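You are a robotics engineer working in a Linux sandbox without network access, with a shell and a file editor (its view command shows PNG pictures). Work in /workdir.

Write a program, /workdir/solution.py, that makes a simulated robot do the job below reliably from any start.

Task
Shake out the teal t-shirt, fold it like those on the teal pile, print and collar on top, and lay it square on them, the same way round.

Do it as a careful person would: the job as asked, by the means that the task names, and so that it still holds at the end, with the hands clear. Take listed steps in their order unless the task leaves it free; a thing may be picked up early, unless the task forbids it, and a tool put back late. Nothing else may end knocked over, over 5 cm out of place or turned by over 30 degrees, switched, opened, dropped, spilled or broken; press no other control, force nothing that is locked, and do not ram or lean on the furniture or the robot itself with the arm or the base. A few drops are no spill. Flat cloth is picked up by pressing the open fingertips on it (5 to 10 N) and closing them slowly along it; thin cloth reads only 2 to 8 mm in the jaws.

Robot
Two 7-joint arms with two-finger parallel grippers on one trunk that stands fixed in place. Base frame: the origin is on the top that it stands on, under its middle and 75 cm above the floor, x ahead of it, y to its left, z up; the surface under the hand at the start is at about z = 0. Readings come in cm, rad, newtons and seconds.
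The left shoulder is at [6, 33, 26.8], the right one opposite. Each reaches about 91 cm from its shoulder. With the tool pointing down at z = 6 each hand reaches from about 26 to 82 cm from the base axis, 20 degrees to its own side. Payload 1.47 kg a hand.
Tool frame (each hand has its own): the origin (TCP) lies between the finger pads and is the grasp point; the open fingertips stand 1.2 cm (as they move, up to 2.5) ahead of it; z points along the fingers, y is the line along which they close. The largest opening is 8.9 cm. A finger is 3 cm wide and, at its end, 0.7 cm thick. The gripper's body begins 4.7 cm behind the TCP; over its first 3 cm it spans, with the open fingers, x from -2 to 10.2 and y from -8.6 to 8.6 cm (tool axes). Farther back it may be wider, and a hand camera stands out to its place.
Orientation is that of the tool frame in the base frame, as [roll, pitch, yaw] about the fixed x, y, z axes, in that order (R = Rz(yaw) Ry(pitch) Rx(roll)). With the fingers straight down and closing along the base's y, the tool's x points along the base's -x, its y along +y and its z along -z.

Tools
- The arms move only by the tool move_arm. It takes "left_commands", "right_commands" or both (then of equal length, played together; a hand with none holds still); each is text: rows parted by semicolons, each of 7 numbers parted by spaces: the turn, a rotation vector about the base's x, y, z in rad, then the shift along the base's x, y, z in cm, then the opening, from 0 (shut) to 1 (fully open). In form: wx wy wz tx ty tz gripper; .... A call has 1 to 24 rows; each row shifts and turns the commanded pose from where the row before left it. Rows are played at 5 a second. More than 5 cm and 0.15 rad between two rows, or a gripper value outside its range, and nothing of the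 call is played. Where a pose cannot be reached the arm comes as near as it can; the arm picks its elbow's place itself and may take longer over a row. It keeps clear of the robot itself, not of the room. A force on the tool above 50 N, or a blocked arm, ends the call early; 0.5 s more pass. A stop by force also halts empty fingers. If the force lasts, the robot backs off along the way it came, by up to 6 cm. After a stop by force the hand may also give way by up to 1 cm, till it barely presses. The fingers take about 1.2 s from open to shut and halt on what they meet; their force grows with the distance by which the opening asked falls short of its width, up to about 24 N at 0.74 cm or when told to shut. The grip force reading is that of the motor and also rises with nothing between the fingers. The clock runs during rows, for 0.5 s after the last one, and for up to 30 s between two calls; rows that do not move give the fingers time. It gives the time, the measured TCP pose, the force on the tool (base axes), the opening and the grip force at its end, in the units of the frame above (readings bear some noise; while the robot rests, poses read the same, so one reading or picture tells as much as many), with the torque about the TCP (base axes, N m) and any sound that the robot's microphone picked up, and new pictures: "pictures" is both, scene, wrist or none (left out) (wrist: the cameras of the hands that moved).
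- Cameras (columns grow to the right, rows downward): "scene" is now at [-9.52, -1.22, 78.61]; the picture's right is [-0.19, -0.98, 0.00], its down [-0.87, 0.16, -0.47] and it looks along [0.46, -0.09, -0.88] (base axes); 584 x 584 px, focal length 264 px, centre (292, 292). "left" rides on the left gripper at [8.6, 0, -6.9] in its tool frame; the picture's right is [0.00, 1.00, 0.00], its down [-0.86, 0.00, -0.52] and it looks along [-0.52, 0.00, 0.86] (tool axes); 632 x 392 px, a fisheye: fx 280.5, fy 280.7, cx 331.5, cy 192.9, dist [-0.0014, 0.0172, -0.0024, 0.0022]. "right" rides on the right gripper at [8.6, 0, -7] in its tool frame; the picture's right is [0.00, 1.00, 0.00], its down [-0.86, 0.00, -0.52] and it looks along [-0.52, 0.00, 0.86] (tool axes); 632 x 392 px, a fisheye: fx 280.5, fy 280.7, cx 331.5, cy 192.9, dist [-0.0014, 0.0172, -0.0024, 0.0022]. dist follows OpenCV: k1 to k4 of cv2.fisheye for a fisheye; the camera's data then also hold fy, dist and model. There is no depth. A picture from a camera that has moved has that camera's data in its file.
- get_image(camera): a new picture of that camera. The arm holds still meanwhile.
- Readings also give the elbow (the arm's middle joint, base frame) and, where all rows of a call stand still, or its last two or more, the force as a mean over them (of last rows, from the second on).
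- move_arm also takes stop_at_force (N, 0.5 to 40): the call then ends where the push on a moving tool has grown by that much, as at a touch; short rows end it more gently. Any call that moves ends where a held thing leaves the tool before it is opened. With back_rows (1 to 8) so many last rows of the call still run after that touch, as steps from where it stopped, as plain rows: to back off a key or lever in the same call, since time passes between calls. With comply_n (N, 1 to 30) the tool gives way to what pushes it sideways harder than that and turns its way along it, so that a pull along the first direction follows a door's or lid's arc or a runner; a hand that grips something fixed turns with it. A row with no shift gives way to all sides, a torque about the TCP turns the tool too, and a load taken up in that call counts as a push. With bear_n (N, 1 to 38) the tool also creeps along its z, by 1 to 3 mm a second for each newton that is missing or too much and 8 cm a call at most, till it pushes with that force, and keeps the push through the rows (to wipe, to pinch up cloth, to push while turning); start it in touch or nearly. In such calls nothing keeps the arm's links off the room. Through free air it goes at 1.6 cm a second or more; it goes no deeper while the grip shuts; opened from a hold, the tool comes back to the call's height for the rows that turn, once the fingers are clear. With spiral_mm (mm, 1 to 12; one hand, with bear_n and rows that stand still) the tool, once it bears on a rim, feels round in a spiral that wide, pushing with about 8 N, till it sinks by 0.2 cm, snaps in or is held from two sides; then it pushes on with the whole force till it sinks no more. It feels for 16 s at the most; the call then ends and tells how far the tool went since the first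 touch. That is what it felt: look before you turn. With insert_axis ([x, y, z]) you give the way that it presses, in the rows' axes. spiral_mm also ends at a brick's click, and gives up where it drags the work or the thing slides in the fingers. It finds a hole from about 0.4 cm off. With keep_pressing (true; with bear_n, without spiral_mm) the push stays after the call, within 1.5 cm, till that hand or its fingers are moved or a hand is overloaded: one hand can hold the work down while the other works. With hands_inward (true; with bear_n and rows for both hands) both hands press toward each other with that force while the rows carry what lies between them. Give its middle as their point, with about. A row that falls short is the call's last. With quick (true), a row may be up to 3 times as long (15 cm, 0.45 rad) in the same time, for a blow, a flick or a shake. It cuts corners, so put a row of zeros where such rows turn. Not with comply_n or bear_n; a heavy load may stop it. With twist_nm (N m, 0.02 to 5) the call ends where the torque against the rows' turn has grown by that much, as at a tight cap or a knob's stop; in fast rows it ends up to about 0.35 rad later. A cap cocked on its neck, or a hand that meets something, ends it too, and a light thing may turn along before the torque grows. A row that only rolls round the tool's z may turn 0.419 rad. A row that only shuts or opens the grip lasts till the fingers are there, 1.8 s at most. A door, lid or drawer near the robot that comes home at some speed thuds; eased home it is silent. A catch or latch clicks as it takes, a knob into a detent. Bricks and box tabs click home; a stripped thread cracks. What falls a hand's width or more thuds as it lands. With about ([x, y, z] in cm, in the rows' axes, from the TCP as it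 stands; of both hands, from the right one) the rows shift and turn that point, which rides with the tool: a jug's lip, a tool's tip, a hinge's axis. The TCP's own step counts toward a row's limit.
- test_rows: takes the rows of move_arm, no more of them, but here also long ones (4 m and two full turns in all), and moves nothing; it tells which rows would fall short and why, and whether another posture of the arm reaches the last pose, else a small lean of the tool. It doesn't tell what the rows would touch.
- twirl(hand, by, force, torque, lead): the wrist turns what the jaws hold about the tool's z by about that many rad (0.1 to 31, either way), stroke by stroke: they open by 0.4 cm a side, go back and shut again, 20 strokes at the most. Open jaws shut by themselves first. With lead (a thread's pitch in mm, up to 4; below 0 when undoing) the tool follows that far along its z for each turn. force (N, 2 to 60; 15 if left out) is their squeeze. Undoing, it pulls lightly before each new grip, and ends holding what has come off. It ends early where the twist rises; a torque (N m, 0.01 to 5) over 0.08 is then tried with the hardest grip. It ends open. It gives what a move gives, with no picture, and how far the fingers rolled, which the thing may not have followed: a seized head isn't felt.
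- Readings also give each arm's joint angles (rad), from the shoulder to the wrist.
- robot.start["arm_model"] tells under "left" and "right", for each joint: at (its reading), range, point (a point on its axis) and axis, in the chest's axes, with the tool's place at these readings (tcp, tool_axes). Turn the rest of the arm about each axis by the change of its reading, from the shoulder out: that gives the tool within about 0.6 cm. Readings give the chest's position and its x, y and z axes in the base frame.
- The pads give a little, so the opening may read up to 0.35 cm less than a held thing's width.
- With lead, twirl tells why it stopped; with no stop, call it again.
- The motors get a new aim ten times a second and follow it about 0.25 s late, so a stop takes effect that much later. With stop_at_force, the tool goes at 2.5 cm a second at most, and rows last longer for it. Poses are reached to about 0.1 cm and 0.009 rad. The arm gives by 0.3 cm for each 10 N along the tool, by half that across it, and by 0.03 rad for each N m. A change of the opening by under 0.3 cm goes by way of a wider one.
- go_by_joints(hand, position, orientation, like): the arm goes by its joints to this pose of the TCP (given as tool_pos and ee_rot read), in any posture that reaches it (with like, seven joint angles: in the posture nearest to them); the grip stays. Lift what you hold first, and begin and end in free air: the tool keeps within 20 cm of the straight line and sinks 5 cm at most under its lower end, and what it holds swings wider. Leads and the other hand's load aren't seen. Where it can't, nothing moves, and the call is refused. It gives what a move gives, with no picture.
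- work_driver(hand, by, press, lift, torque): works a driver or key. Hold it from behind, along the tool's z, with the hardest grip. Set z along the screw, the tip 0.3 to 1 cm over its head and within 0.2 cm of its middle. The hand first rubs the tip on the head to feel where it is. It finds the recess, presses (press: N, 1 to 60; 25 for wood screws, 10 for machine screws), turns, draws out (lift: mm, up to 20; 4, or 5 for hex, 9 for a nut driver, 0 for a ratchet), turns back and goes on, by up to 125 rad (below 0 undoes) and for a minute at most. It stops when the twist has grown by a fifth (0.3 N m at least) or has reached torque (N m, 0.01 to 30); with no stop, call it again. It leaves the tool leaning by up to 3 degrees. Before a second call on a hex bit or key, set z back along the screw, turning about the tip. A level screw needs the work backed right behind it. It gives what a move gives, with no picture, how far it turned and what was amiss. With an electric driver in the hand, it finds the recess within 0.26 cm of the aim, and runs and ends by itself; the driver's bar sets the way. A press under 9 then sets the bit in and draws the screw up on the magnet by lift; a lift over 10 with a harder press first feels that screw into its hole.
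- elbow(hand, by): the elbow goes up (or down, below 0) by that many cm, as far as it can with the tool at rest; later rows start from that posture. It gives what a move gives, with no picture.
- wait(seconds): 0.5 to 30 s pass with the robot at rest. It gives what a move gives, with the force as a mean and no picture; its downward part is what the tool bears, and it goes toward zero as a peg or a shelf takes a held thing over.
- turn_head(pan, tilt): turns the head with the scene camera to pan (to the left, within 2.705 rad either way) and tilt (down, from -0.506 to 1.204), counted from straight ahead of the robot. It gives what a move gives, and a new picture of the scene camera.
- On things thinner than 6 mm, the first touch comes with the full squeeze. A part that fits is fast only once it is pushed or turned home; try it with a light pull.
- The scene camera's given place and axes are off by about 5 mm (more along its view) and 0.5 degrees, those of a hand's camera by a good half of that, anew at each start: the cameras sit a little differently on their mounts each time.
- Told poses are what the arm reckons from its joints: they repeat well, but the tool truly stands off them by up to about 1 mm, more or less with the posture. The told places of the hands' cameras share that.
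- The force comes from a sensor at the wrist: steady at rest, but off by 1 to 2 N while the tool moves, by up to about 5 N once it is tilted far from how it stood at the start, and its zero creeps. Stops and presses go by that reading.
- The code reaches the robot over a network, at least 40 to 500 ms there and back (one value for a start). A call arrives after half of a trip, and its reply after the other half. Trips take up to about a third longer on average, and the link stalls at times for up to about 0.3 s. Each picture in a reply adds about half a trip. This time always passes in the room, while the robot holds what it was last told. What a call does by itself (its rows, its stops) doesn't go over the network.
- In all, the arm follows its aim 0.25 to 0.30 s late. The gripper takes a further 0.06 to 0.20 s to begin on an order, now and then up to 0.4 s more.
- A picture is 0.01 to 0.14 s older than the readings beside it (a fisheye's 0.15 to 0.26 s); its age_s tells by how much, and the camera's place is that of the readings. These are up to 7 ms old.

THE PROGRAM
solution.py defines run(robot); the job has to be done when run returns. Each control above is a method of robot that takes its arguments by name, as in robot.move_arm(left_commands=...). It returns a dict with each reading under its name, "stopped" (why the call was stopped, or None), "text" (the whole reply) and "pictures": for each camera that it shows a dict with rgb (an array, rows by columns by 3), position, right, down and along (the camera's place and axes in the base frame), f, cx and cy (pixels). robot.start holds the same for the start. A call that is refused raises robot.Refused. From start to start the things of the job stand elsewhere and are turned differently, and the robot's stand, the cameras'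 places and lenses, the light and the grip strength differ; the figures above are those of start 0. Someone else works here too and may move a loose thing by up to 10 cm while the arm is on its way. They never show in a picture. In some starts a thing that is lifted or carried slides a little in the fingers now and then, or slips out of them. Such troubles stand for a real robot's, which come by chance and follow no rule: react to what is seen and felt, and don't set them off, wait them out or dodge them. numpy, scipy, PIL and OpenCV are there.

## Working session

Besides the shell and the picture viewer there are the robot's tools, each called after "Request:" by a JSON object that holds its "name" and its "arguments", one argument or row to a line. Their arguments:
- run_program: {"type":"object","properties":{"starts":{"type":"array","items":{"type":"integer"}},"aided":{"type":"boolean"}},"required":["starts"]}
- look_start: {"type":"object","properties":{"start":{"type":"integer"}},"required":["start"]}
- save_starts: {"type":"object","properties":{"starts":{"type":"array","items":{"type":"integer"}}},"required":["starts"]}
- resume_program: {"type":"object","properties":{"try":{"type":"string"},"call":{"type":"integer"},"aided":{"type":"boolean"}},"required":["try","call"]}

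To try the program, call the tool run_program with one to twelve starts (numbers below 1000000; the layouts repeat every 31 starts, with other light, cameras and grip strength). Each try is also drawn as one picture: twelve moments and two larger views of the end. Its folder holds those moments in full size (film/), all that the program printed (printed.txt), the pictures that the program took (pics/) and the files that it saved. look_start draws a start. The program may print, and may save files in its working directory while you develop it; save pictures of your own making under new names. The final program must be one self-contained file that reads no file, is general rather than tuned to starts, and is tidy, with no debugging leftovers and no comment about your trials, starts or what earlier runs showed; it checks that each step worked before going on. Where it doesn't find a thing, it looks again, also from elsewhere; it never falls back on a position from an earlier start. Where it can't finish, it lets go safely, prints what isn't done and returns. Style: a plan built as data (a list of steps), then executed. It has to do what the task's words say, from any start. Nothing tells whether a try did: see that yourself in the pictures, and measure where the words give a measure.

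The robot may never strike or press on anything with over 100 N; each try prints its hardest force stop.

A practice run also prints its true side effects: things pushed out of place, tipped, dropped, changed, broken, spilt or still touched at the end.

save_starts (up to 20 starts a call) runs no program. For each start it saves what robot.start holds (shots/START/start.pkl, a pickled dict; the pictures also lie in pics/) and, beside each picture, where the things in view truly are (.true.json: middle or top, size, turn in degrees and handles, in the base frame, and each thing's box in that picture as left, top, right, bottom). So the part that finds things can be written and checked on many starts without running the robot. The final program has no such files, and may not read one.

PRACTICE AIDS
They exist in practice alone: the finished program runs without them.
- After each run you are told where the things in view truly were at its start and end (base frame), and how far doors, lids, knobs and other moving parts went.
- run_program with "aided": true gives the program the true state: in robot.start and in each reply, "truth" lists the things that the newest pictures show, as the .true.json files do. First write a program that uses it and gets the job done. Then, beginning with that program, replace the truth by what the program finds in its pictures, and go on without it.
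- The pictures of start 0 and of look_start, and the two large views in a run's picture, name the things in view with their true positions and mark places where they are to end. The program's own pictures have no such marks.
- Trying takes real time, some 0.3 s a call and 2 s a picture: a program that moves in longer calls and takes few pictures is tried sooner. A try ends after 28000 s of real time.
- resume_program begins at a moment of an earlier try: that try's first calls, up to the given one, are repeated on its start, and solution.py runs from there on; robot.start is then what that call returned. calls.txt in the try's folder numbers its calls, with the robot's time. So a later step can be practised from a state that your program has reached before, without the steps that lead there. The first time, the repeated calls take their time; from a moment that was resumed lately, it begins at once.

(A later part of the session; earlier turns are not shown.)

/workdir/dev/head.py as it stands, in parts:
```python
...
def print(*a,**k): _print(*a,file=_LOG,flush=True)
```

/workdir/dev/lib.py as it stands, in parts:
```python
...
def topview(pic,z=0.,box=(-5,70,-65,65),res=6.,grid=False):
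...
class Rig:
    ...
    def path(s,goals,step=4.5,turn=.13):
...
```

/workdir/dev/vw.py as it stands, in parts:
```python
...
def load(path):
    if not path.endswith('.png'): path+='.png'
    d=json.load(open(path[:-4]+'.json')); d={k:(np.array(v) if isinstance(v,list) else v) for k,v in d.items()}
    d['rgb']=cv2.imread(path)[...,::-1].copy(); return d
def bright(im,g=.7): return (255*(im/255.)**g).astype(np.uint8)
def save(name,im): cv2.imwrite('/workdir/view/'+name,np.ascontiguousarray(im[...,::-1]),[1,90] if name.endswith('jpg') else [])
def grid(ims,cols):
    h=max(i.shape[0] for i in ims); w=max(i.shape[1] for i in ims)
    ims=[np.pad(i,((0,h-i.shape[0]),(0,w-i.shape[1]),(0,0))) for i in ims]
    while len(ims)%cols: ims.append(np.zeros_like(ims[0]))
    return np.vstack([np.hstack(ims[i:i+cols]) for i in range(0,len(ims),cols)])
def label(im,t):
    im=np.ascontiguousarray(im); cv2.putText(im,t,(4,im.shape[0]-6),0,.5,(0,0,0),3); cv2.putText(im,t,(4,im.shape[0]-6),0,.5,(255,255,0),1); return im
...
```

View /workdir/view/v.jpg

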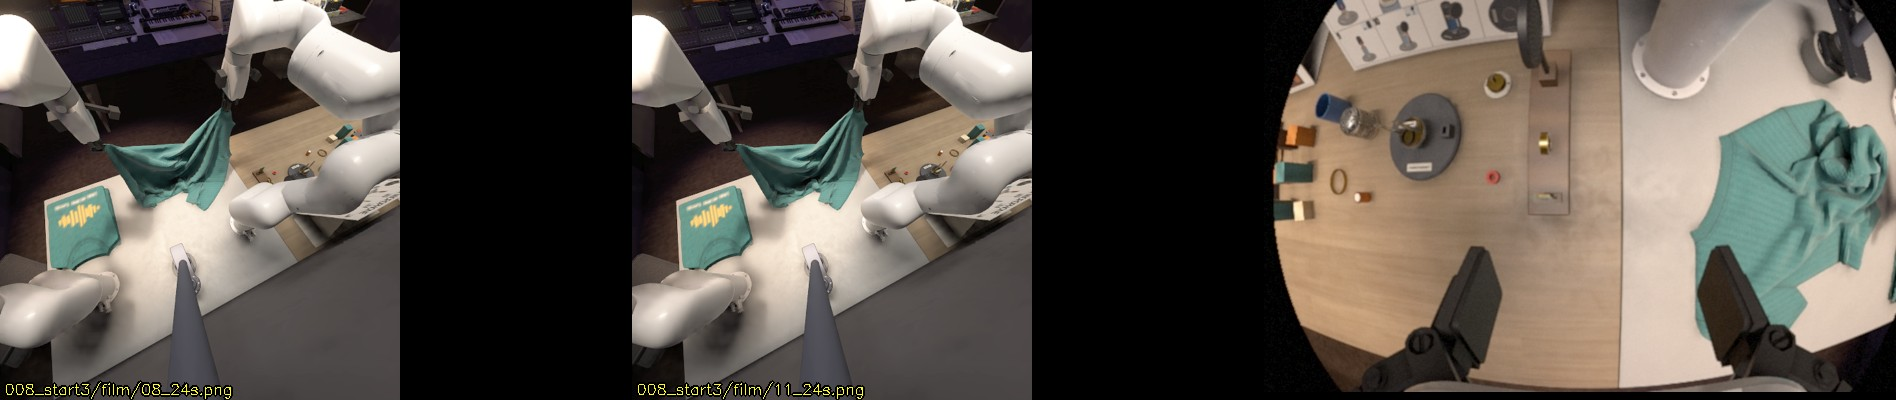

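```bash
cd /workdir; ls; ls dev runs; cat dev/head.py; cat dev/lib.py
```

```text
__pycache__
dev
pics
runs
shots
solution.py
start0
view
dev:
e1.py
e2.py
e3.py
e4.py
fake.py
head.py
kin.py
lib.py
mk.sh
sheet0.py
t.py
vw.py

runs:
002_start1
004_start0
005_start0
006_start0
006_start2
007_start0
007_start2
008_start0
008_start13
008_start3
008_start9
_print=print; _LOG=open('log.txt','w')
def print(*a,**k): _print(*a,file=_LOG,flush=True)
import math, time
import numpy as np, cv2
from scipy.spatial.transform import Rotation as Rot, Slerp
np.set_printoptions(precision=2, suppress=True, linewidth=160)
HANDS=('left','right')
DOWN=Rot.from_matrix([[-1,0,0],[0,1,0],[0,0,-1]])
def ori(yaw=0., tilt=0., tilt_dir=0.):
    """fingers down, turned by yaw (deg); fingers lean by tilt (deg) toward the compass direction tilt_dir"""
    a=math.radians(tilt_dir)
    ax=np.array([math.sin(a),-math.cos(a),0.])
    return Rot.from_rotvec(ax*math.radians(tilt))*Rot.from_euler('z',yaw,degrees=True)*DOWN
def project(pic,P):
    d=np.asarray(P,float)-np.asarray(pic['position'])
    x,y,z=d@np.asarray(pic['right']),d@np.asarray(pic['down']),d@np.asarray(pic['along'])
    if pic.get('model')=='fisheye':
        r=np.hypot(x,y)+1e-9; th=np.arctan2(r,z); k=pic['dist']; t2=th*th
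        td=th*(1+t2*(k[0]+t2*(k[1]+t2*(k[2]+t2*k[3]))))
        return np.stack([pic['cx']+pic['f']*td*x/r,pic['cy']+pic['fy']*td*y/r],-1)
    z=np.maximum(z,1e-3)
    return np.stack([pic['cx']+pic['f']*x/z,pic['cy']+pic['f']*y/z],-1)
def ray(pic,uv):
    uv=np.asarray(uv,float)
    a=(uv[...,0]-pic['cx'])/pic['f']; b=(uv[...,1]-pic['cy'])/pic.get('fy',pic['f'])
    if pic.get('model')=='fisheye':
        td=np.hypot(a,b)+1e-9; th=td.copy(); k=pic['dist']
        for _ in range(8):
            t2=th*th; th=td/(1+t2*(k[0]+t2*(k[1]+t2*(k[2]+t2*k[3]))))
        a,b,c=np.sin(th)*a/td,np.sin(th)*b/td,np.cos(th)
    else: c=np.ones_like(a)
    d=a[...,None]*np.asarray(pic['right'])+b[...,None]*np.asarray(pic['down'])+c[...,None]*np.asarray(pic['along'])
    return d/np.linalg.norm(d,axis=-1,keepdims=True)
def on_plane(pic,uv,z=0.):
    d=ray(pic,uv); o=np.asarray(pic['position'])
    return o+d*((z-o[2])/d[...,2])[...,None]
def topview(pic,z=0.,box=(-5,70,-65,65),res=6.,grid=False):
    x0,x1,y0,y1=box
    xs=x1-(np.arange(int((x1-x0)*res))+.5)/res; ys=y1-(np.arange(int((y1-y0)*res))+.5)/res
    X,Y=np.meshgrid(xs,ys,indexing='ij')
    uv=project(pic,np.stack([X,Y,np.full_like(X,z)],-1)).astype(np.float32)
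    im=cv2.remap(pic['rgb'],uv[...,0],uv[...,1],cv2.INTER_CUBIC)
    if grid:
        ov=im.copy()
        for x in range(int(math.ceil(x0/10))*10,int(x1)+1,10):
            r=int((x1-x)*res); cv2.line(ov,(0,r),(im.shape[1],r),(255,255,0),1); cv2.putText(im,str(x),(2,r-2),0,.4,(255,255,0),1);cv2.putText(ov,str(x),(2,r-2),0,.4,(255,255,0),1)
        for y in range(int(math.ceil(y0/10))*10,int(y1)+1,10):
            c=int((y1-y)*res); cv2.line(ov,(c,0),(c,im.shape[0]),(255,255,0),1); cv2.putText(im,str(y),(c+2,10),0,.4,(255,255,0),1);cv2.putText(ov,str(y),(c+2,10),0,.4,(255,255,0),1)
        im=cv2.addWeighted(im,.75,ov,.25,0)
    return im
class Trouble(Exception): pass
SHOULDER={'left':np.array([6.,33.]),'right':np.array([6.,-33.])}
def P(xy,z,yaw,lean=(0,0),grip=0.):
    """lean: horizontal vector (deg) toward which the fingers point"""
    return np.array([xy[0],xy[1],z,yaw,lean[0],lean[1],grip],float)
def rot_of(p): return Rot.from_rotvec(np.radians([p[5],-p[4],0]))*Rot.from_euler('z',p[3],degrees=True)*DOWN
def but(p,dx=0,dy=0,dz=0,z=None,grip=None,yaw=None,lean=None,xy=None):
    p=p.copy()
    if xy is not None: p[:2]=xy
    p[:3]+=[dx,dy,dz]
    if z is not None: p[2]=z
    if yaw is not None: p[3]=yaw
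    if lean is not None: p[4:6]=lean
    if grip is not None: p[6]=grip
    return p
def way(a): return np.array([math.cos(math.radians(a)),math.sin(math.radians(a))])
class Rig:
    def __init__(s,robot):
        s.r=robot; s.last=robot.start; s.t0=time.time(); s.aim={}
        for h in HANDS:
            w=s.last[h+'_width']; s.sync(h,0. if w<1.5 else min(1.,w/8.87))
    def sync(s,h,grip):
        R=s.rot(h); z=R.apply([0,0,1]); t=math.degrees(math.acos(np.clip(-z[2],-1,1))); lean=z[:2]/(np.linalg.norm(z[:2])+1e-9)*t
        x=(rot_of(P((0,0),0,0,lean))*DOWN.inv()).inv().apply(R.apply([1,0,0]))
        d=heading(s.pos(h)[:2]-SHOULDER[h])
        s.aim[h]=P(s.pos(h),s.pos(h)[2],near_angle(heading(-x),d+180,360),lean,grip)
    def pos(s,h): return np.array(s.last[h+'_tool_pos'],float)
    def rot(s,h): return Rot.from_euler('xyz',s.last[h+'_ee_rot'])
    def say(s,tag):
        L=s.last
        with np.printoptions(precision=1):
            print(f"[{L['time_s']:.1f}/{time.time()-s.t0:.0f}] {tag}:",*[f"{h[0]}{s.pos(h)} w{L[h+'_width']:.2f} F{np.array(L[h+'_force'])} e{L[h+'_elbow'][2]:.0f}" for h in HANDS], 'STOP '+str(L['stopped']) if L.get('stopped') else '',flush=True)
    def play(s,paths,tag='',pictures='none',check=True,**kw):
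        n=len(next(iter(paths.values()))); size=math.ceil(n/math.ceil(n/24))
        for k in range(0,n,size):
            args={}
            for h,path in paths.items():
                p,R=s.pos(h),s.rot(h); rows=[]
                for a in path[k:k+size]:
                    Q=rot_of(a); rows.append(' '.join(f'{v:.4f}' for v in (*(Q*R.inv()).as_rotvec(),*(a[:3]-p),a[6]))); p,R=a[:3],Q; s.aim[h]=a
                args[h+'_commands']='; '.join(rows)
            s.last=s.r.move_arm(**args,pictures=pictures if k+size>=n else 'none',**kw)
            off={h:(np.linalg.norm(s.pos(h)-s.aim[h][:3]),(s.rot(h)*rot_of(s.aim[h]).inv()).magnitude()) for h in paths}
            if check and (s.last['stopped'] or any(a>1 or b>.08 for a,b in off.values())):
                s.say(tag); print(off,s.last['text'][-600:]); raise Trouble(tag)
        s.say(tag)
        return s.last
    def path(s,goals,step=4.5,turn=.13):
        goals={h:(g if isinstance(g,list) else [g]) for h,g in goals.items()}
        cur={h:s.aim[h] for h in goals}; paths={h:[] for h in goals}
        for i in range(max(len(g) for g in goals.values())):
            nxt={h:g[min(i,len(g)-1)] for h,g in goals.items()}
            m=max(1,*[math.ceil(max(np.linalg.norm((nxt[h]-cur[h])[:3])/step,math.radians(np.linalg.norm((nxt[h]-cur[h])[3:6]))/turn)) for h in goals])
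            for h in goals: paths[h]+=[cur[h]+(nxt[h]-cur[h])*t for t in np.arange(1,m+1)/m]
            cur=nxt
        return paths
    def go(s,tag='',step=4.5,turn=.125,**kw):
        goals={h:kw.pop(h) for h in HANDS if h in kw}
        return s.play(s.path(goals,step,turn),tag,**kw)
    def posture(s,h,p):
        d=math.radians(heading(p[:2]-SHOULDER[h])); sg=1 if h=='right' else -1
        like=[sg*d,-.3,0,2.1,0,1.3,sg*(d-math.radians(p[3])+math.pi)]
        s.last=s.r.go_by_joints(hand=h,position=[float(v) for v in p[:3]],orientation=[float(v) for v in rot_of(p).as_euler('xyz')],like=like)
        s.aim[h]=but(p,grip=s.aim[h][6]); s.say('posture')
    def look(s,cam):
        return s.r.get_image(camera=cam)['pictures'][cam]
    def pinch(s,hands,bear=7.,rows=8,pictures='none',lead=4):
        ks=[1]*lead+list(np.linspace(1,0,rows+1)[1:])
        paths={h:[but(s.aim[h],grip=s.aim[h][6]*k) for i,k in enumerate(ks)] for h in hands}
        s.play(paths,'pinch',bear_n=bear,pictures=pictures,check=False)
        for h in hands: s.aim[h][:3]=s.pos(h)
    def truth(s):
        for t in s.last.get('truth') or []:
            if t['name']=='teal t-shirt': print('   truth',*[f'{k} {t[k]}' for k in ('own_corners','neck','lies_open','top_z')],flush=True)
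def unit(v): v=np.asarray(v,float); return v/np.linalg.norm(v)
def perp(v): return np.array([-v[1],v[0]])
def heading(v): return math.degrees(math.atan2(v[1],v[0]))
def tealness(rgb):
    f=cv2.GaussianBlur(rgb.astype(np.float32),(0,0),.8)
    return (f[...,1]-f[...,0])/(f[...,1]+f[...,0]+12)
BOX=(0,66,-62,62); RES=6.
def cell2xy(c): c=np.asarray(c,float); return np.stack([BOX[1]-(c[...,1]+.5)/RES,BOX[3]-(c[...,0]+.5)/RES],-1)
def xy2cell(p): p=np.asarray(p,float); return np.stack([(BOX[3]-p[...,1])*RES-.5,(BOX[1]-p[...,0])*RES-.5],-1)
def outlines(pic,z=.3,min_area=150,thr=.06):
    m=(tealness(topview(pic,z,BOX,RES))>thr).astype(np.uint8)
    m=cv2.morphologyEx(m,cv2.MORPH_OPEN,np.ones((3,3),np.uint8))
    cs=cv2.findContours(m,cv2.RETR_EXTERNAL,cv2.CHAIN_APPROX_NONE)[0]
    out=[]
    for c in sorted(cs,key=cv2.contourArea,reverse=True):
        if cv2.contourArea(c)/RES**2<min_area: break
        p=cell2xy(c[:,0])
        if (p[:,0]*np.roll(p[:,1],-1)-p[:,1]*np.roll(p[:,0],-1)).sum()<0: p=p[::-1]
        from scipy.ndimage import gaussian_filter1d
        p=gaussian_filter1d(p,1.2,axis=0,mode='wrap')
        q=np.vstack([p,p[:1]]); s=np.r_[0,np.cumsum(np.linalg.norm(np.diff(q,axis=0),axis=1))]
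        t=np.arange(0,s[-1],.25)
        out.append(np.stack([np.interp(t,s,q[:,0]),np.interp(t,s,q[:,1])],1))
    return out
def find_neck(c):
    """c: anticlockwise outline in steps of 0.25 cm -> (cost, i, j) of the two collar tips"""
    n=len(c); k=8
    a=c-np.roll(c,k,0); b=np.roll(c,-k,0)-c
    turn=np.degrees(np.arctan2(a[:,0]*b[:,1]-a[:,1]*b[:,0],(a*b).sum(1)))
    tips=[i for i in range(n) if turn[i]>22 and turn[i]==turn[np.arange(i-6,i+7)%n].max()]
    best=[]
    for i in tips:
        for j in tips:
            m=(j-i)%n
            if not 44<=m<=78: continue
            arc=c[np.arange(i,i+m+1)%n]; w=np.linalg.norm(c[j]-c[i]); u=(c[j]-c[i])/w; v=perp(u)
            t=(arc-c[i])@u/w; d=(arc-c[i])@v
            cost=((w-14.8)/1.5)**2+np.mean((d-1.7*(1-np.abs(2*t-1)**2.5))**2)/.5**2
            for tip,sg in ((i,-1),(j,1)):
                seam=c[(tip+sg*np.arange(4,28))%n]-c[tip]
                ang=np.degrees(np.arctan2(seam@v,sg*seam@u))
                cost+=min(np.mean((ang-22)**2)/15**2,4)
            best.append((cost,i,j))
    return sorted(best)

def shoulder(c,tip,sg,along=11.,inside=2.):
    n=len(c); k=int(along*4)
    d=unit(c[(tip+sg*(k+4))%n]-c[(tip+sg*(k-20))%n]); inw=perp(d)*sg
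    return c[(tip+sg*k)%n]+inw*inside,d
def near_angle(a,ref,period=180): return ref+(a-ref+period/2)%period-period/2
def view_pose(xy,height,yaw,lean=31,grip=1.):
    """the hand camera looks at xy on the table from this height"""
    p=P((0,0),0,yaw,way(yaw+180)*lean,grip); R=rot_of(p); d=R.apply([-.6,0,.8])
    p[:3]=np.array([xy[0],xy[1],0])+d*height/d[2]-R.apply([8.6,0,-6.9])
    return p
```

```bash
cd /workdir; cat dev/e4.py; cat dev/mk.sh; cat dev/fake.py; cat dev/kin.py; cat dev/vw.py
```

```text
def neck_in(pic):
    c=min(outlines(pic)[:2],key=lambda c:c[:,1].mean()); b=find_neck(c); print('neck',[round(float(x[0]),1) for x in b[:3]],c[b[0][1]],c[b[0][2]]); return c,b[0][1],b[0][2]
def run(robot):
    g=Rig(robot); fake=not hasattr(robot,'elbow')
    import json
    T=robot.start['truth'] if not fake else json.load(open('/workdir/shots/0/pics/000_scene.true.json'))['things']
    sh=[t for t in T if t['name']=='teal t-shirt'][0]; yp=max(t['centre'][1] for t in T if t['name'].startswith('folded'))
    N=np.array(sh['neck'][:2]); H=np.array(sh['own_corners'][1][:2]); rows=1 if yp>40 else 2
    g.posture('left',view_pose(H,24,150,10))
    g.posture('right',view_pose(N+[10,3],33,150,10))
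    pic=g.look('right'); g.look('left')
    c,i,j=neck_in(pic if not fake else robot.start['pictures']['scene'])
    p,d=shoulder(c,j,1,12.,2.2); print(p,d)
    a=P(p,3.4,near_angle(heading(d)+90,90),grip=.45)
    u=unit(H-N); b=P(H-u*3.5,3.4,near_angle(heading(u),90),grip=.45)
    g.go('above',right=[but(a,z=10),a],left=[but(b,z=10),b],pictures='wrist')
    g.pinch(HANDS,rows=rows,pictures='wrist',lead=3)
    yc=yp-14-5-31
    def pair(x,z,w,lean=0,grip=0):
        return P((x,yc+w/2),z,90,(lean,0),grip),P((x,yc-w/2),z,90,(lean,0),grip)
    def both(tag,pts,**kw):
        Q=[pair(*a) for a in pts]
        g.go(tag,left=[a[0] for a in Q],right=[a[1] for a in Q],**kw); g.truth()
    both('lift',[(40,30,46),(44,54,50,20)],pictures='scene')
    w=50
    while w<62 and not fake:
        F=(g.last['right_force'][1]-g.last['left_force'][1])/2
        if F>1.2: break
        w+=2; both('stretch',[(44,54,w,20)])
    print('w',w)
    both('out',[(68,52,w,45)],pictures='scene')
    Q=[pair(x,z,w,45) for x,z in [(68,40),(68,40),(68,52),(68,52)]*2+[(68,40)]]
    g.play({'left':[a[0] for a in Q],'right':[a[1] for a in Q]},'shake',quick=True,pictures='scene'); g.truth()
    both('drag',[(66,14,w,10),(48,7,w),(24,4,w)],pictures='scene')
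    both('open',[(24,4,w,0,.45)])
    both('up',[(24,10,w,0,.45),(40,32,w,0,.45)],pictures='both')
#!/bin/bash
cd /workdir; cat dev/head.py dev/lib.py "$@" > solution.py; python3 -m py_compile solution.py
"""dry run: kinematics only, pictures replayed from a given list"""
import sys,pickle,numpy as np
sys.path.insert(0,'/workdir/dev')
from kin import *
class Fake:
    class Refused(Exception): pass
    def __init__(s,start=0,pics=None):
        s.start=pickle.load(open(f'/workdir/shots/{start}/start.pkl','rb')); s.t=0; s.pics=pics
        s.q={h:np.array(s.start[h+'_joint angles']) for h in('left','right')}; s.w={h:8.87 for h in s.q}
    def reply(s):
        r={'time_s':s.t,'stopped':None,'text':'','pictures':s.pics or s.start['pictures']}
        for h in s.q:
            x,R,Pn,A=fk(h,s.q[h]); r[h+'_tool_pos']=x; r[h+'_ee_rot']=Rot.from_matrix(R).as_euler('xyz'); r[h+'_width']=max(s.w[h],.43); r[h+'_force']=np.zeros(3); r[h+'_joint angles']=s.q[h]; r[h+'_elbow']=Pn[3]
        return r
    def move_arm(s,pictures=None,quick=False,**kw):
        for h in s.q:
            if h+'_commands' not in kw: continue
            x,R=fk(h,s.q[h])[:2]; rows=[[float(v) for v in r.split()] for r in kw[h+'_commands'].split(';')]; assert len(rows)<=24
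            worst=0;q7=0;q4=0;q6=[9,-9]
            for r in rows:
                k=3 if quick else 1
                assert np.linalg.norm(r[:3])<=.15*k and np.linalg.norm(r[3:6])<=5*k and 0<=r[6]<=1,r
                x=x+r[3:6]; R=Rot.from_rotvec(r[:3]).as_matrix()@R; s.w[h]=r[6]*8.87
                s.q[h],e=ikstep(h,s.q[h],x,R,null=lambda q:np.array([0,0,-.3*q[2],0,0,0,0]),it=12); worst=max(worst,e); q7=max(q7,abs(s.q[h][6])); q4=max(q4,s.q[h][3])
            if worst>.3 or q7>2.4 or q4>2.95: print(f'   !! {h} short {worst:.1f} q7 {q7:.2f} q4 {q4:.2f}')
        s.t+=.2*len(rows)+.8
        return s.reply()
    def go_by_joints(s,hand,position,orientation,like):
        s.q[hand],e=ikstep(hand,like,np.array(position),Rot.from_euler('xyz',orientation).as_matrix(),null=lambda q:np.array([0,0,-.3*q[2],0,0,0,0])); s.t+=3; return s.reply()
    def get_image(s,camera): return s.reply()
    def turn_head(s,**k): return s.reply()
    def wait(s,seconds): s.t+=seconds; return s.reply()
if __name__=='__main__':
    import runpy
    runpy.run_path('/workdir/solution.py')['run'](Fake(int(sys.argv[1]) if len(sys.argv)>1 else 0))
import numpy as np, pickle, math
from scipy.spatial.transform import Rotation as Rot
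AM=pickle.load(open('/workdir/shots/0/start.pkl','rb'))['arm_model']
CH=np.array([0,0,26.8])
def rod(a,t):
    K=np.array([[0,-a[2],a[1]],[a[2],0,-a[0]],[-a[1],a[0],0]]); return np.eye(3)+math.sin(t)*K+(1-math.cos(t))*K@K
def fk(h,q):
    m=AM[h]; R=np.eye(3); t=np.zeros(3); P=[];A=[]
    for p,a,q0,qi in zip(m['point'],m['axis'],m['at'],q):
        p=np.array(p);a=np.array(a);a=a/np.linalg.norm(a)
        P.append(R@p+t+CH);A.append(R@a)
        r=rod(a,qi-q0); t=t+R@(p-r@p); R=R@r
    return R@np.array(m['tcp'])+t+CH, R@np.array(m['tool_axes']).T, np.array(P),np.array(A)
def ikstep(h,q,p,Rm,null=None,it=30):
    q=np.array(q,float); rg=np.array(AM[h]['range'])
    for _ in range(it):
        x,R,P,A=fk(h,q)
        e=np.r_[(p-x)/100,Rot.from_matrix(Rm@R.T).as_rotvec()]
        J=np.vstack([np.cross(A,(x-P)/100).T,A.T])
        Ji=J.T@np.linalg.inv(J@J.T+1e-5*np.eye(6))
        d=Ji@e
        if null is not None: d+=(np.eye(7)-Ji@J)@null(q)
        q=np.clip(q+d*min(1,.3/(np.abs(d).max()+1e-9)),rg[:,0],rg[:,1])
        if np.abs(e).max()<1e-4 and (null is None or np.abs(d).max()<1e-3): break
    x,R,P,A=fk(h,q)
    return q,np.linalg.norm(p-x)
import sys,json,glob,os
sys.path.insert(0,'/workdir/dev')
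from lib import *
def load(path):
    if not path.endswith('.png'): path+='.png'
    d=json.load(open(path[:-4]+'.json')); d={k:(np.array(v) if isinstance(v,list) else v) for k,v in d.items()}
    d['rgb']=cv2.imread(path)[...,::-1].copy(); return d
def bright(im,g=.7): return (255*(im/255.)**g).astype(np.uint8)
def save(name,im): cv2.imwrite('/workdir/view/'+name,np.ascontiguousarray(im[...,::-1]),[1,90] if name.endswith('jpg') else [])
def grid(ims,cols):
    h=max(i.shape[0] for i in ims); w=max(i.shape[1] for i in ims)
    ims=[np.pad(i,((0,h-i.shape[0]),(0,w-i.shape[1]),(0,0))) for i in ims]
    while len(ims)%cols: ims.append(np.zeros_like(ims[0]))
    return np.vstack([np.hstack(ims[i:i+cols]) for i in range(0,len(ims),cols)])
def label(im,t):
    im=np.ascontiguousarray(im); cv2.putText(im,t,(4,im.shape[0]-6),0,.5,(0,0,0),3); cv2.putText(im,t,(4,im.shape[0]-6),0,.5,(255,255,0),1); return im
def rundir(n):
    return sorted(glob.glob(f'/workdir/runs/{int(n):03d}_*'))[0]
if __name__=='__main__':
    # vw.py RUN cols scale pattern...
    d=rundir(sys.argv[1]); cols=int(sys.argv[2]); sc=float(sys.argv[3]); ims=[]
    for pat in sys.argv[4:]:
        top=pat.startswith('T'); pat=pat.lstrip('T')
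        for f in sorted(glob.glob(f'{d}/pics/{pat}*.png') if not pat.startswith('F') else glob.glob(f'{d}/film/{pat[1:]}*')):
            if pat.startswith('F'): im=cv2.imread(f)[...,::-1]
            else:
                p=load(f); im=topview(p,0.5,grid=True) if top else p['rgb']
            ims.append(label(cv2.resize(bright(im),None,fx=sc,fy=sc,interpolation=cv2.INTER_AREA if sc<1 else cv2.INTER_CUBIC),os.path.basename(f)[:-4]))
    save('v.jpg',grid(ims,cols))
```

```bash
cd /workdir; ls runs/008_start0 runs/008_start0/pics runs/008_start0/film; cat runs/008_start0/log.txt; cat runs/008_start0/calls.txt; cat shots/0/pics/000_scene.true.json
```

```text
runs/008_start0:
calls.txt
film
film.png
log.txt
pics
printed.txt
solution.py

runs/008_start0/film:
00_0s.png
01_8s.png
02_8s.png
03_16s.png
04_19s.png
05_25s.png
06_25s.png
07_27s.png
08_30s.png
09_37s.png
10_37s.png
11_37s.png

runs/008_start0/pics:
000_left.json
000_left.png
000_right.json
000_right.png
000_scene.json
000_scene.png
004_right.json
004_right.png
005_left.json
005_left.png
006_left.json
006_left.png
006_right.json
006_right.png
007_left.json
007_left.png
007_right.json
007_right.png
009_scene.json
009_scene.png
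016_scene.json
016_scene.png
017_scene.json
017_scene.png
018_scene.json
018_scene.png
[3.5/3] posture: l[35.8 15.9 15.6] w8.88 F[ 0.2 -0.2  0. ] e54 r[ 36.6 -14.   30.5] w8.88 F[0.1 0.  0. ] e55 
[8.2/8] posture: l[35.8 15.9 15.7] w8.88 F[ 0.  -0.2 -0.2] e54 r[ 44.  -28.2  24.7] w8.88 F[0.  0.1 0.3] e56 
neck [4.2, 9.6, 12.7] [ 17.85 -25.26] [ 32.3 -30.4]
[ 43.87 -26.72] [1.   0.08]
[12.4/25] above: l[31.1 14.8  3.4] w3.96 F[ 0.1  0.1 -0.1] e56 r[ 43.9 -26.8   3.3] w4.00 F[-0.4  0.2  0.4] e55 
[15.6/69] pinch: l[31.3 14.7  2.7] w0.28 F[-1.8 -0.1  8.5] e56 r[ 44.2 -26.7   2.8] w0.41 F[0.1 0.4 7.5] e55 
[19.3/127] lift: l[43.9 16.6 53.7] w0.28 F[ 0.4 -0.3 -0.6] e56 r[ 43.7 -33.6  53.6] w0.36 F[ 0.3  0.1 -0.5] e56 
   truth own_corners [[43.2, 20.3, 7.9], [44.9, 19.6, 51.3], [47.4, -31.2, 35.2], [42.2, -33.9, 0.3]] neck [48.1, -38.3, 36.1] lies_open 0.15 top_z 52.4
[20.5/138] stretch: l[44.  17.3 54. ] w0.28 F[ 0.2 -0.5 -0.7] e56 r[ 44.  -34.5  54. ] w0.36 F[ 0.3  0.2 -0.8] e56 
   truth own_corners [[42.8, 19.7, 8.0], [45.0, 20.3, 51.6], [47.7, -31.3, 35.6], [40.7, -33.8, 0.4]] neck [47.3, -39.5, 36.3] lies_open 0.15 top_z 52.8
[21.5/148] stretch: l[44.  18.4 54. ] w0.28 F[-0.2 -0.5 -0.6] e56 r[ 44.  -35.6  54. ] w0.36 F[ 0.2  0.1 -0.5] e56 
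   truth own_corners [[43.3, 19.8, 7.9], [45.0, 21.4, 51.5], [48.4, -31.1, 35.9], [40.6, -33.9, 0.4]] neck [46.7, -40.6, 36.3] lies_open 0.15 top_z 52.9
[22.6/158] stretch: l[44.  19.4 54. ] w0.28 F[ 0.2 -0.8 -0.7] e56 r[ 44.  -36.6  54. ] w0.36 F[ 0.   0.1 -0.8] e56 
   truth own_corners [[43.2, 19.8, 7.8], [45.0, 22.4, 51.6], [47.7, -30.4, 36.2], [40.7, -33.8, 0.4]] neck [46.2, -41.6, 36.2] lies_open 0.14 top_z 52.9
[23.6/168] stretch: l[44.  20.4 54. ] w0.28 F[-0.1 -0.9 -0.6] e56 r[ 44.  -37.6  53.9] w0.36 F[ 0.2  0.7 -0.8] e56 
   truth own_corners [[43.9, 19.7, 7.7], [45.0, 23.4, 51.5], [47.1, -29.8, 36.9], [40.8, -33.8, 0.3]] neck [46.2, -42.3, 36.1] lies_open 0.13 top_z 52.8
[24.6/177] stretch: l[44.  21.4 53.9] w0.28 F[ 0.1 -1.7 -0.6] e56 r[ 44.  -38.6  54. ] w0.36 F[ 0.1  1.4 -0.6] e56 
   truth own_corners [[44.2, 19.4, 7.6], [44.9, 24.3, 51.2], [47.2, -29.3, 38.1], [40.7, -33.8, 0.4]] neck [46.2, -43.2, 36.1] lies_open 0.11 top_z 52.9
w 60
[26.9/206] out: l[68.  21.4 52. ] w0.28 F[ 0.4 -1.8 -0.5] e56 r[ 68.1 -38.6  51.9] w0.36 F[ 0.3  1.3 -1.1] e56 
   truth own_corners [[72.7, 19.7, 6.2], [69.8, 24.4, 49.7], [73.2, -28.9, 37.0], [75.3, -33.7, -2.2]] neck [70.3, -43.4, 34.4] lies_open 0.15 top_z 51.3
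[29.8/246] shake: l[68.  21.4 40. ] w0.24 F[ 0.4 -2.  -1.3] e56 r[ 67.9 -38.6  40. ] w0.36 F[ 0.6  1.2 -1.5] e56 
   truth own_corners [[69.2, 20.1, -6.0], [69.7, 24.3, 37.6], [72.4, -29.8, 24.4], [69.8, -34.2, -14.7]] neck [71.0, -43.3, 22.5] lies_open 0.1 top_z 39.2
[37.1/337] drag: l[24.7 21.4  4.2] w0.24 F[ 0.  -0.8  0.3] e54 r[ 26.  -38.5   4.2] w0.36 F[0.  1.  0.6] e49 STOP stopped in row 17 (right hand): the arm was blocked (forearm on something outside); the commanded pose is now the measured one
{'left': (np.float64(0.7134423592694785), 0.011898515739744344), 'right': (np.float64(1.9693907687404255), 0.021846332667964413)} es: [0.436, -0.822, -1.073, 3.094, -1.049, 0.84, 1.941]
right_elbow: [-9.9, -45.5, 48.59]
left joints allow a turn about the tool's z of: [2.793, -0.175]
right joints allow a turn about the tool's z of: [1.571, -5.061]
the right forearm leant on something, up to 124 N
chest position: [-0.0, 0.01, 26.79]
chest axes: [[1.0, -0.0001, 0.0], [0.0001, 1.0, 0.0], [0.0, 0.0, 1.0]]
head pan, tilt: [-0.187, 1.082]
hardest press of base, trunk or arm so far: 115 N
stops so far: 1
stopped in row 17 (right hand): the arm was blocked (forearm on something outside); the commanded pose is now the measured one
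1 3.5 s go_by_joints
2 8.2 s go_by_joints
3 8.5 s get_image
4 8.9 s get_image
5 12.4 s move_arm
6 15.6 s move_arm
7 19.3 s move_arm
8 20.5 s move_arm
9 21.5 s move_arm
10 22.6 s move_arm
11 23.6 s move_arm
12 24.6 s move_arm
13 26.9 s move_arm
14 29.8 s move_arm
15 37.1 s move_arm
{"time_s": 0.0, "things": [{"name": "teal t-shirt", "centre": [28.2, -5.0, 2.1], "corners": [[52.7, -23.7, 0.5], [31.6, 18.3, 0.2], [8.4, -0.9, 0.2], [32.3, -30.9, 0.2]], "top_z": 11.7, "own_corners": [[20.6, -2.0, 0.2], [31.6, 18.3, 0.2], [49.4, -16.7, 1.8], [11.9, 2.9, 0.3]], "lies_open": 0.4, "neck": [25.8, -26.5, 0.2], "box": [208, 235, 353, 362]}, {"name": "folded teal t-shirt", "centre": [36.6, 41.4, 2.9], "size": [28.6, 37.2, 2.0], "yaw": 91.0, "tilt": 0, "foot_top_z": [2.0, 3.9], "box": [78, 250, 177, 354]}, {"name": "folded teal t-shirt", "centre": [34.9, 40.9, 0.9], "size": [28.6, 37.2, 2.0], "yaw": 89.0, "tilt": 0, "foot_top_z": [-0.4, 2.2], "box": [119, 255, 181, 357]}]}
```

View /workdir/start0/pics/000_scene.png

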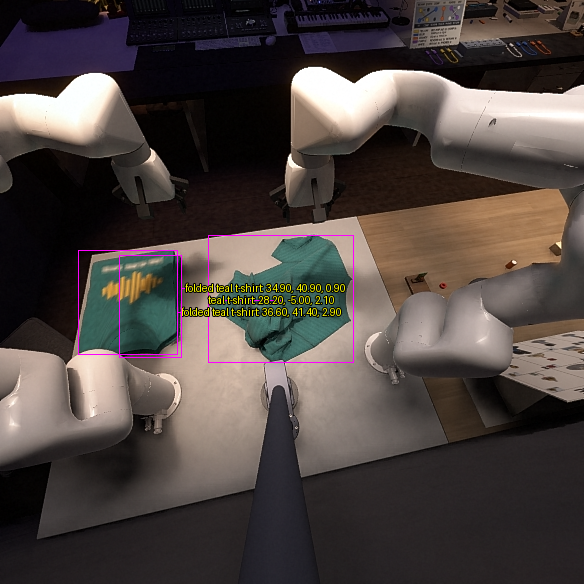

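```bash
cd /workdir; for s in 13 9; do cat runs/008_start$s/log.txt | tail -8; ls runs/008_start$s/pics | tail -8;  done; python3 - <<'E'
import sys; sys.path.insert(0,'/workdir/dev')
from vw import *
ims=[]
for s in (13,9):
    fs=sorted(glob.glob(f'/workdir/runs/008_start{s}/pics/*scene.png'))
    p=load(fs[-1]); ims.append(label(bright(topview(p,.3,grid=True)),str(s)))
    ims.append(cv2.resize(bright(cv2.imread(sorted(glob.glob(f'/workdir/runs/008_start{s}/film/*'))[-1])[...,::-1]),(600,450)))
save('v.jpg',grid(ims,2))
E
```

```text
right joints allow a turn about the tool's z of: [1.745, -5.061]
the right forearm leant on something, up to 64 N
chest position: [0.01, -0.02, 26.81]
chest axes: [[1.0, 0.0, 0.0], [0.0, 1.0, 0.0], [0.0, 0.0, 1.0]]
head pan, tilt: [-0.077, 1.012]
hardest press of base, trunk or arm so far: 63 N
stops so far: 1
stopped in row 1 (right hand): the arm was blocked (forearm on something outside); the commanded pose is now the measured one
009_scene.json
009_scene.png
017_scene.json
017_scene.png
018_scene.json
018_scene.png
019_scene.json
019_scene.png
   truth own_corners [[45.2, 8.5, 8.5], [44.0, 13.7, 51.3], [47.6, -39.9, 37.1], [42.3, -43.7, 0.3]] neck [46.8, -52.3, 36.8] lies_open 0.12 top_z 53.2
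[27.7/253] stretch: l[44.  12.3 53.9] w0.28 F[-0.1 -1.6 -0.5] e56 r[ 44.  -49.6  54. ] w0.37 F[ 0.4  1.5 -1.2] e56 
   truth own_corners [[45.8, 8.1, 8.4], [44.2, 14.3, 50.8], [48.2, -39.3, 38.3], [42.1, -43.7, 0.4]] neck [46.5, -53.3, 36.7] lies_open 0.11 top_z 53.2
w 62
[29.7/279] out: l[68.  12.5 52. ] w0.28 F[ 0.3 -1.5 -0.4] e55 r[ 68.1 -49.6  52. ] w0.32 F[ 0.4  0.6 -2. ] e55 
   truth own_corners [[74.8, 8.6, 7.2], [69.7, 14.5, 49.2], [73.3, -39.4, 37.0], [75.9, -43.3, -1.5]] neck [71.8, -53.5, 35.3] lies_open 0.17 top_z 51.4
[32.3/311] shake: l[68.  12.5 40.8] w0.28 F[-0.5 -0.8  1.8] e55 r[ 67.9 -49.7  40.9] w0.32 F[-0.4  1.2  0.8] e56 
   truth own_corners [[72.1, 9.0, -4.3], [69.9, 14.5, 37.9], [71.0, -38.4, 26.7], [69.0, -43.8, -13.0]] neck [71.7, -53.2, 24.0] lies_open 0.11 top_z 40.2
007_right.json
007_right.png
009_scene.json
009_scene.png
017_scene.json
017_scene.png
018_scene.json
018_scene.png
```

View /workdir/view/v.jpg

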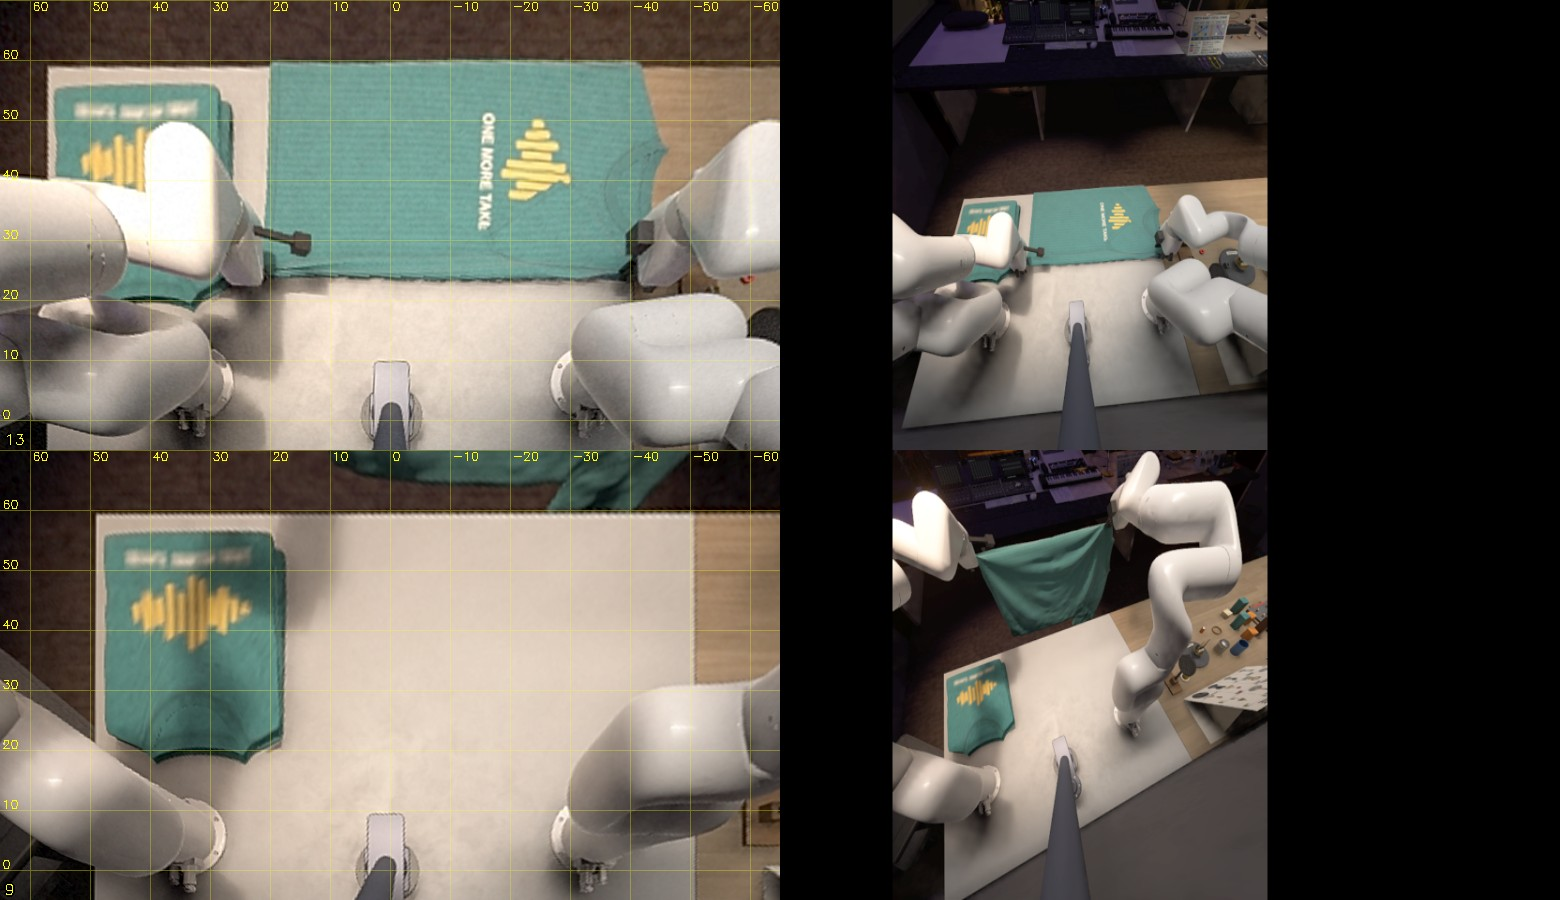

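```bash
cd /workdir; python3 - <<'E'
import sys; sys.path.insert(0,'/workdir/dev')
from vw import *
fs=sorted(glob.glob(f'/workdir/runs/008_start13/pics/*scene.png'))
p=load(fs[-1]); a=bright(topview(p,.3,(10,62,-70,-5),12,grid=True))
f=cv2.imread('/workdir/runs/008_start0/film.png')[...,::-1]; print(f.shape)
save('v.jpg',grid([a],1))
import pickle
print(pickle.load(open('/workdir/shots/0/start.pkl','rb'))['arm_model']['right'])
E
cat runs/008_start13/printed.txt | tail -20
```

```text
(1000, 1280, 3)
{'at': [0.99972, -0.43686, -0.36233, 2.21098, -0.15516, 1.34425, -2.4377], 'range': [[-3.05433, 3.05433], [-2.02458, 2.05949], [-3.05433, 3.05433], [-0.05236, 3.15905], [-3.05433, 3.05433], [-1.65806, 3.10669], [-3.05433, 3.05433]], 'point': [[6.0, -33.0, 0.0], [6.0, -33.0, 0.0], [-0.7, -43.43, 26.55], [3.27, -40.69, 28.63], [30.8, -18.89, 28.42], [30.8, -18.89, 28.42], [36.6, -13.97, 18.72]], 'axis': [[0.0, 0.0, 1.0], [-0.8413, 0.5405, 0.0], [-0.2287, -0.356, 0.9061], [-0.6131, 0.7756, 0.15], [0.743, 0.6307, -0.224], [-0.6472, 0.7623, -0.0006], [0.0009, 0.0, -1.0]], 'slides': [False, False, False, False, False, False, False], 'tcp': [36.61, -13.97, 3.74], 'tool_axes': [[-1.0, 0.0, -0.0009], [0.0, 1.0, 0.0], [0.0009, 0.0, -1.0]]}
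Traceback (most recent call last):
  File "solution.py", line 214, in run
    both('open',[(24,4,w,0,.45)])
    ~~~~^^^^^^^^^^^^^^^^^^^^^^^^^
  File "solution.py", line 202, in both
    g.go(tag,left=[a[0] for a in Q],right=[a[1] for a in Q],**kw); g.truth()
    ~~~~^^^^^^^^^^^^^^^^^^^^^^^^^^^^^^^^^^^^^^^^^^^^^^^^^^^^^^^^^
  File "solution.py", line 109, in go
    return s.play(s.path(goals,step,turn),tag,**kw)
           ~~~~~~^^^^^^^^^^^^^^^^^^^^^^^^^^^^^^^^^^
  File "solution.py", line 95, in play
    s.say(tag); print(off,s.last['text'][-600:]); raise Trouble(tag)
                                                  ^^^^^^^^^^^^^^^^^^
<run_path>.Trouble: open
```

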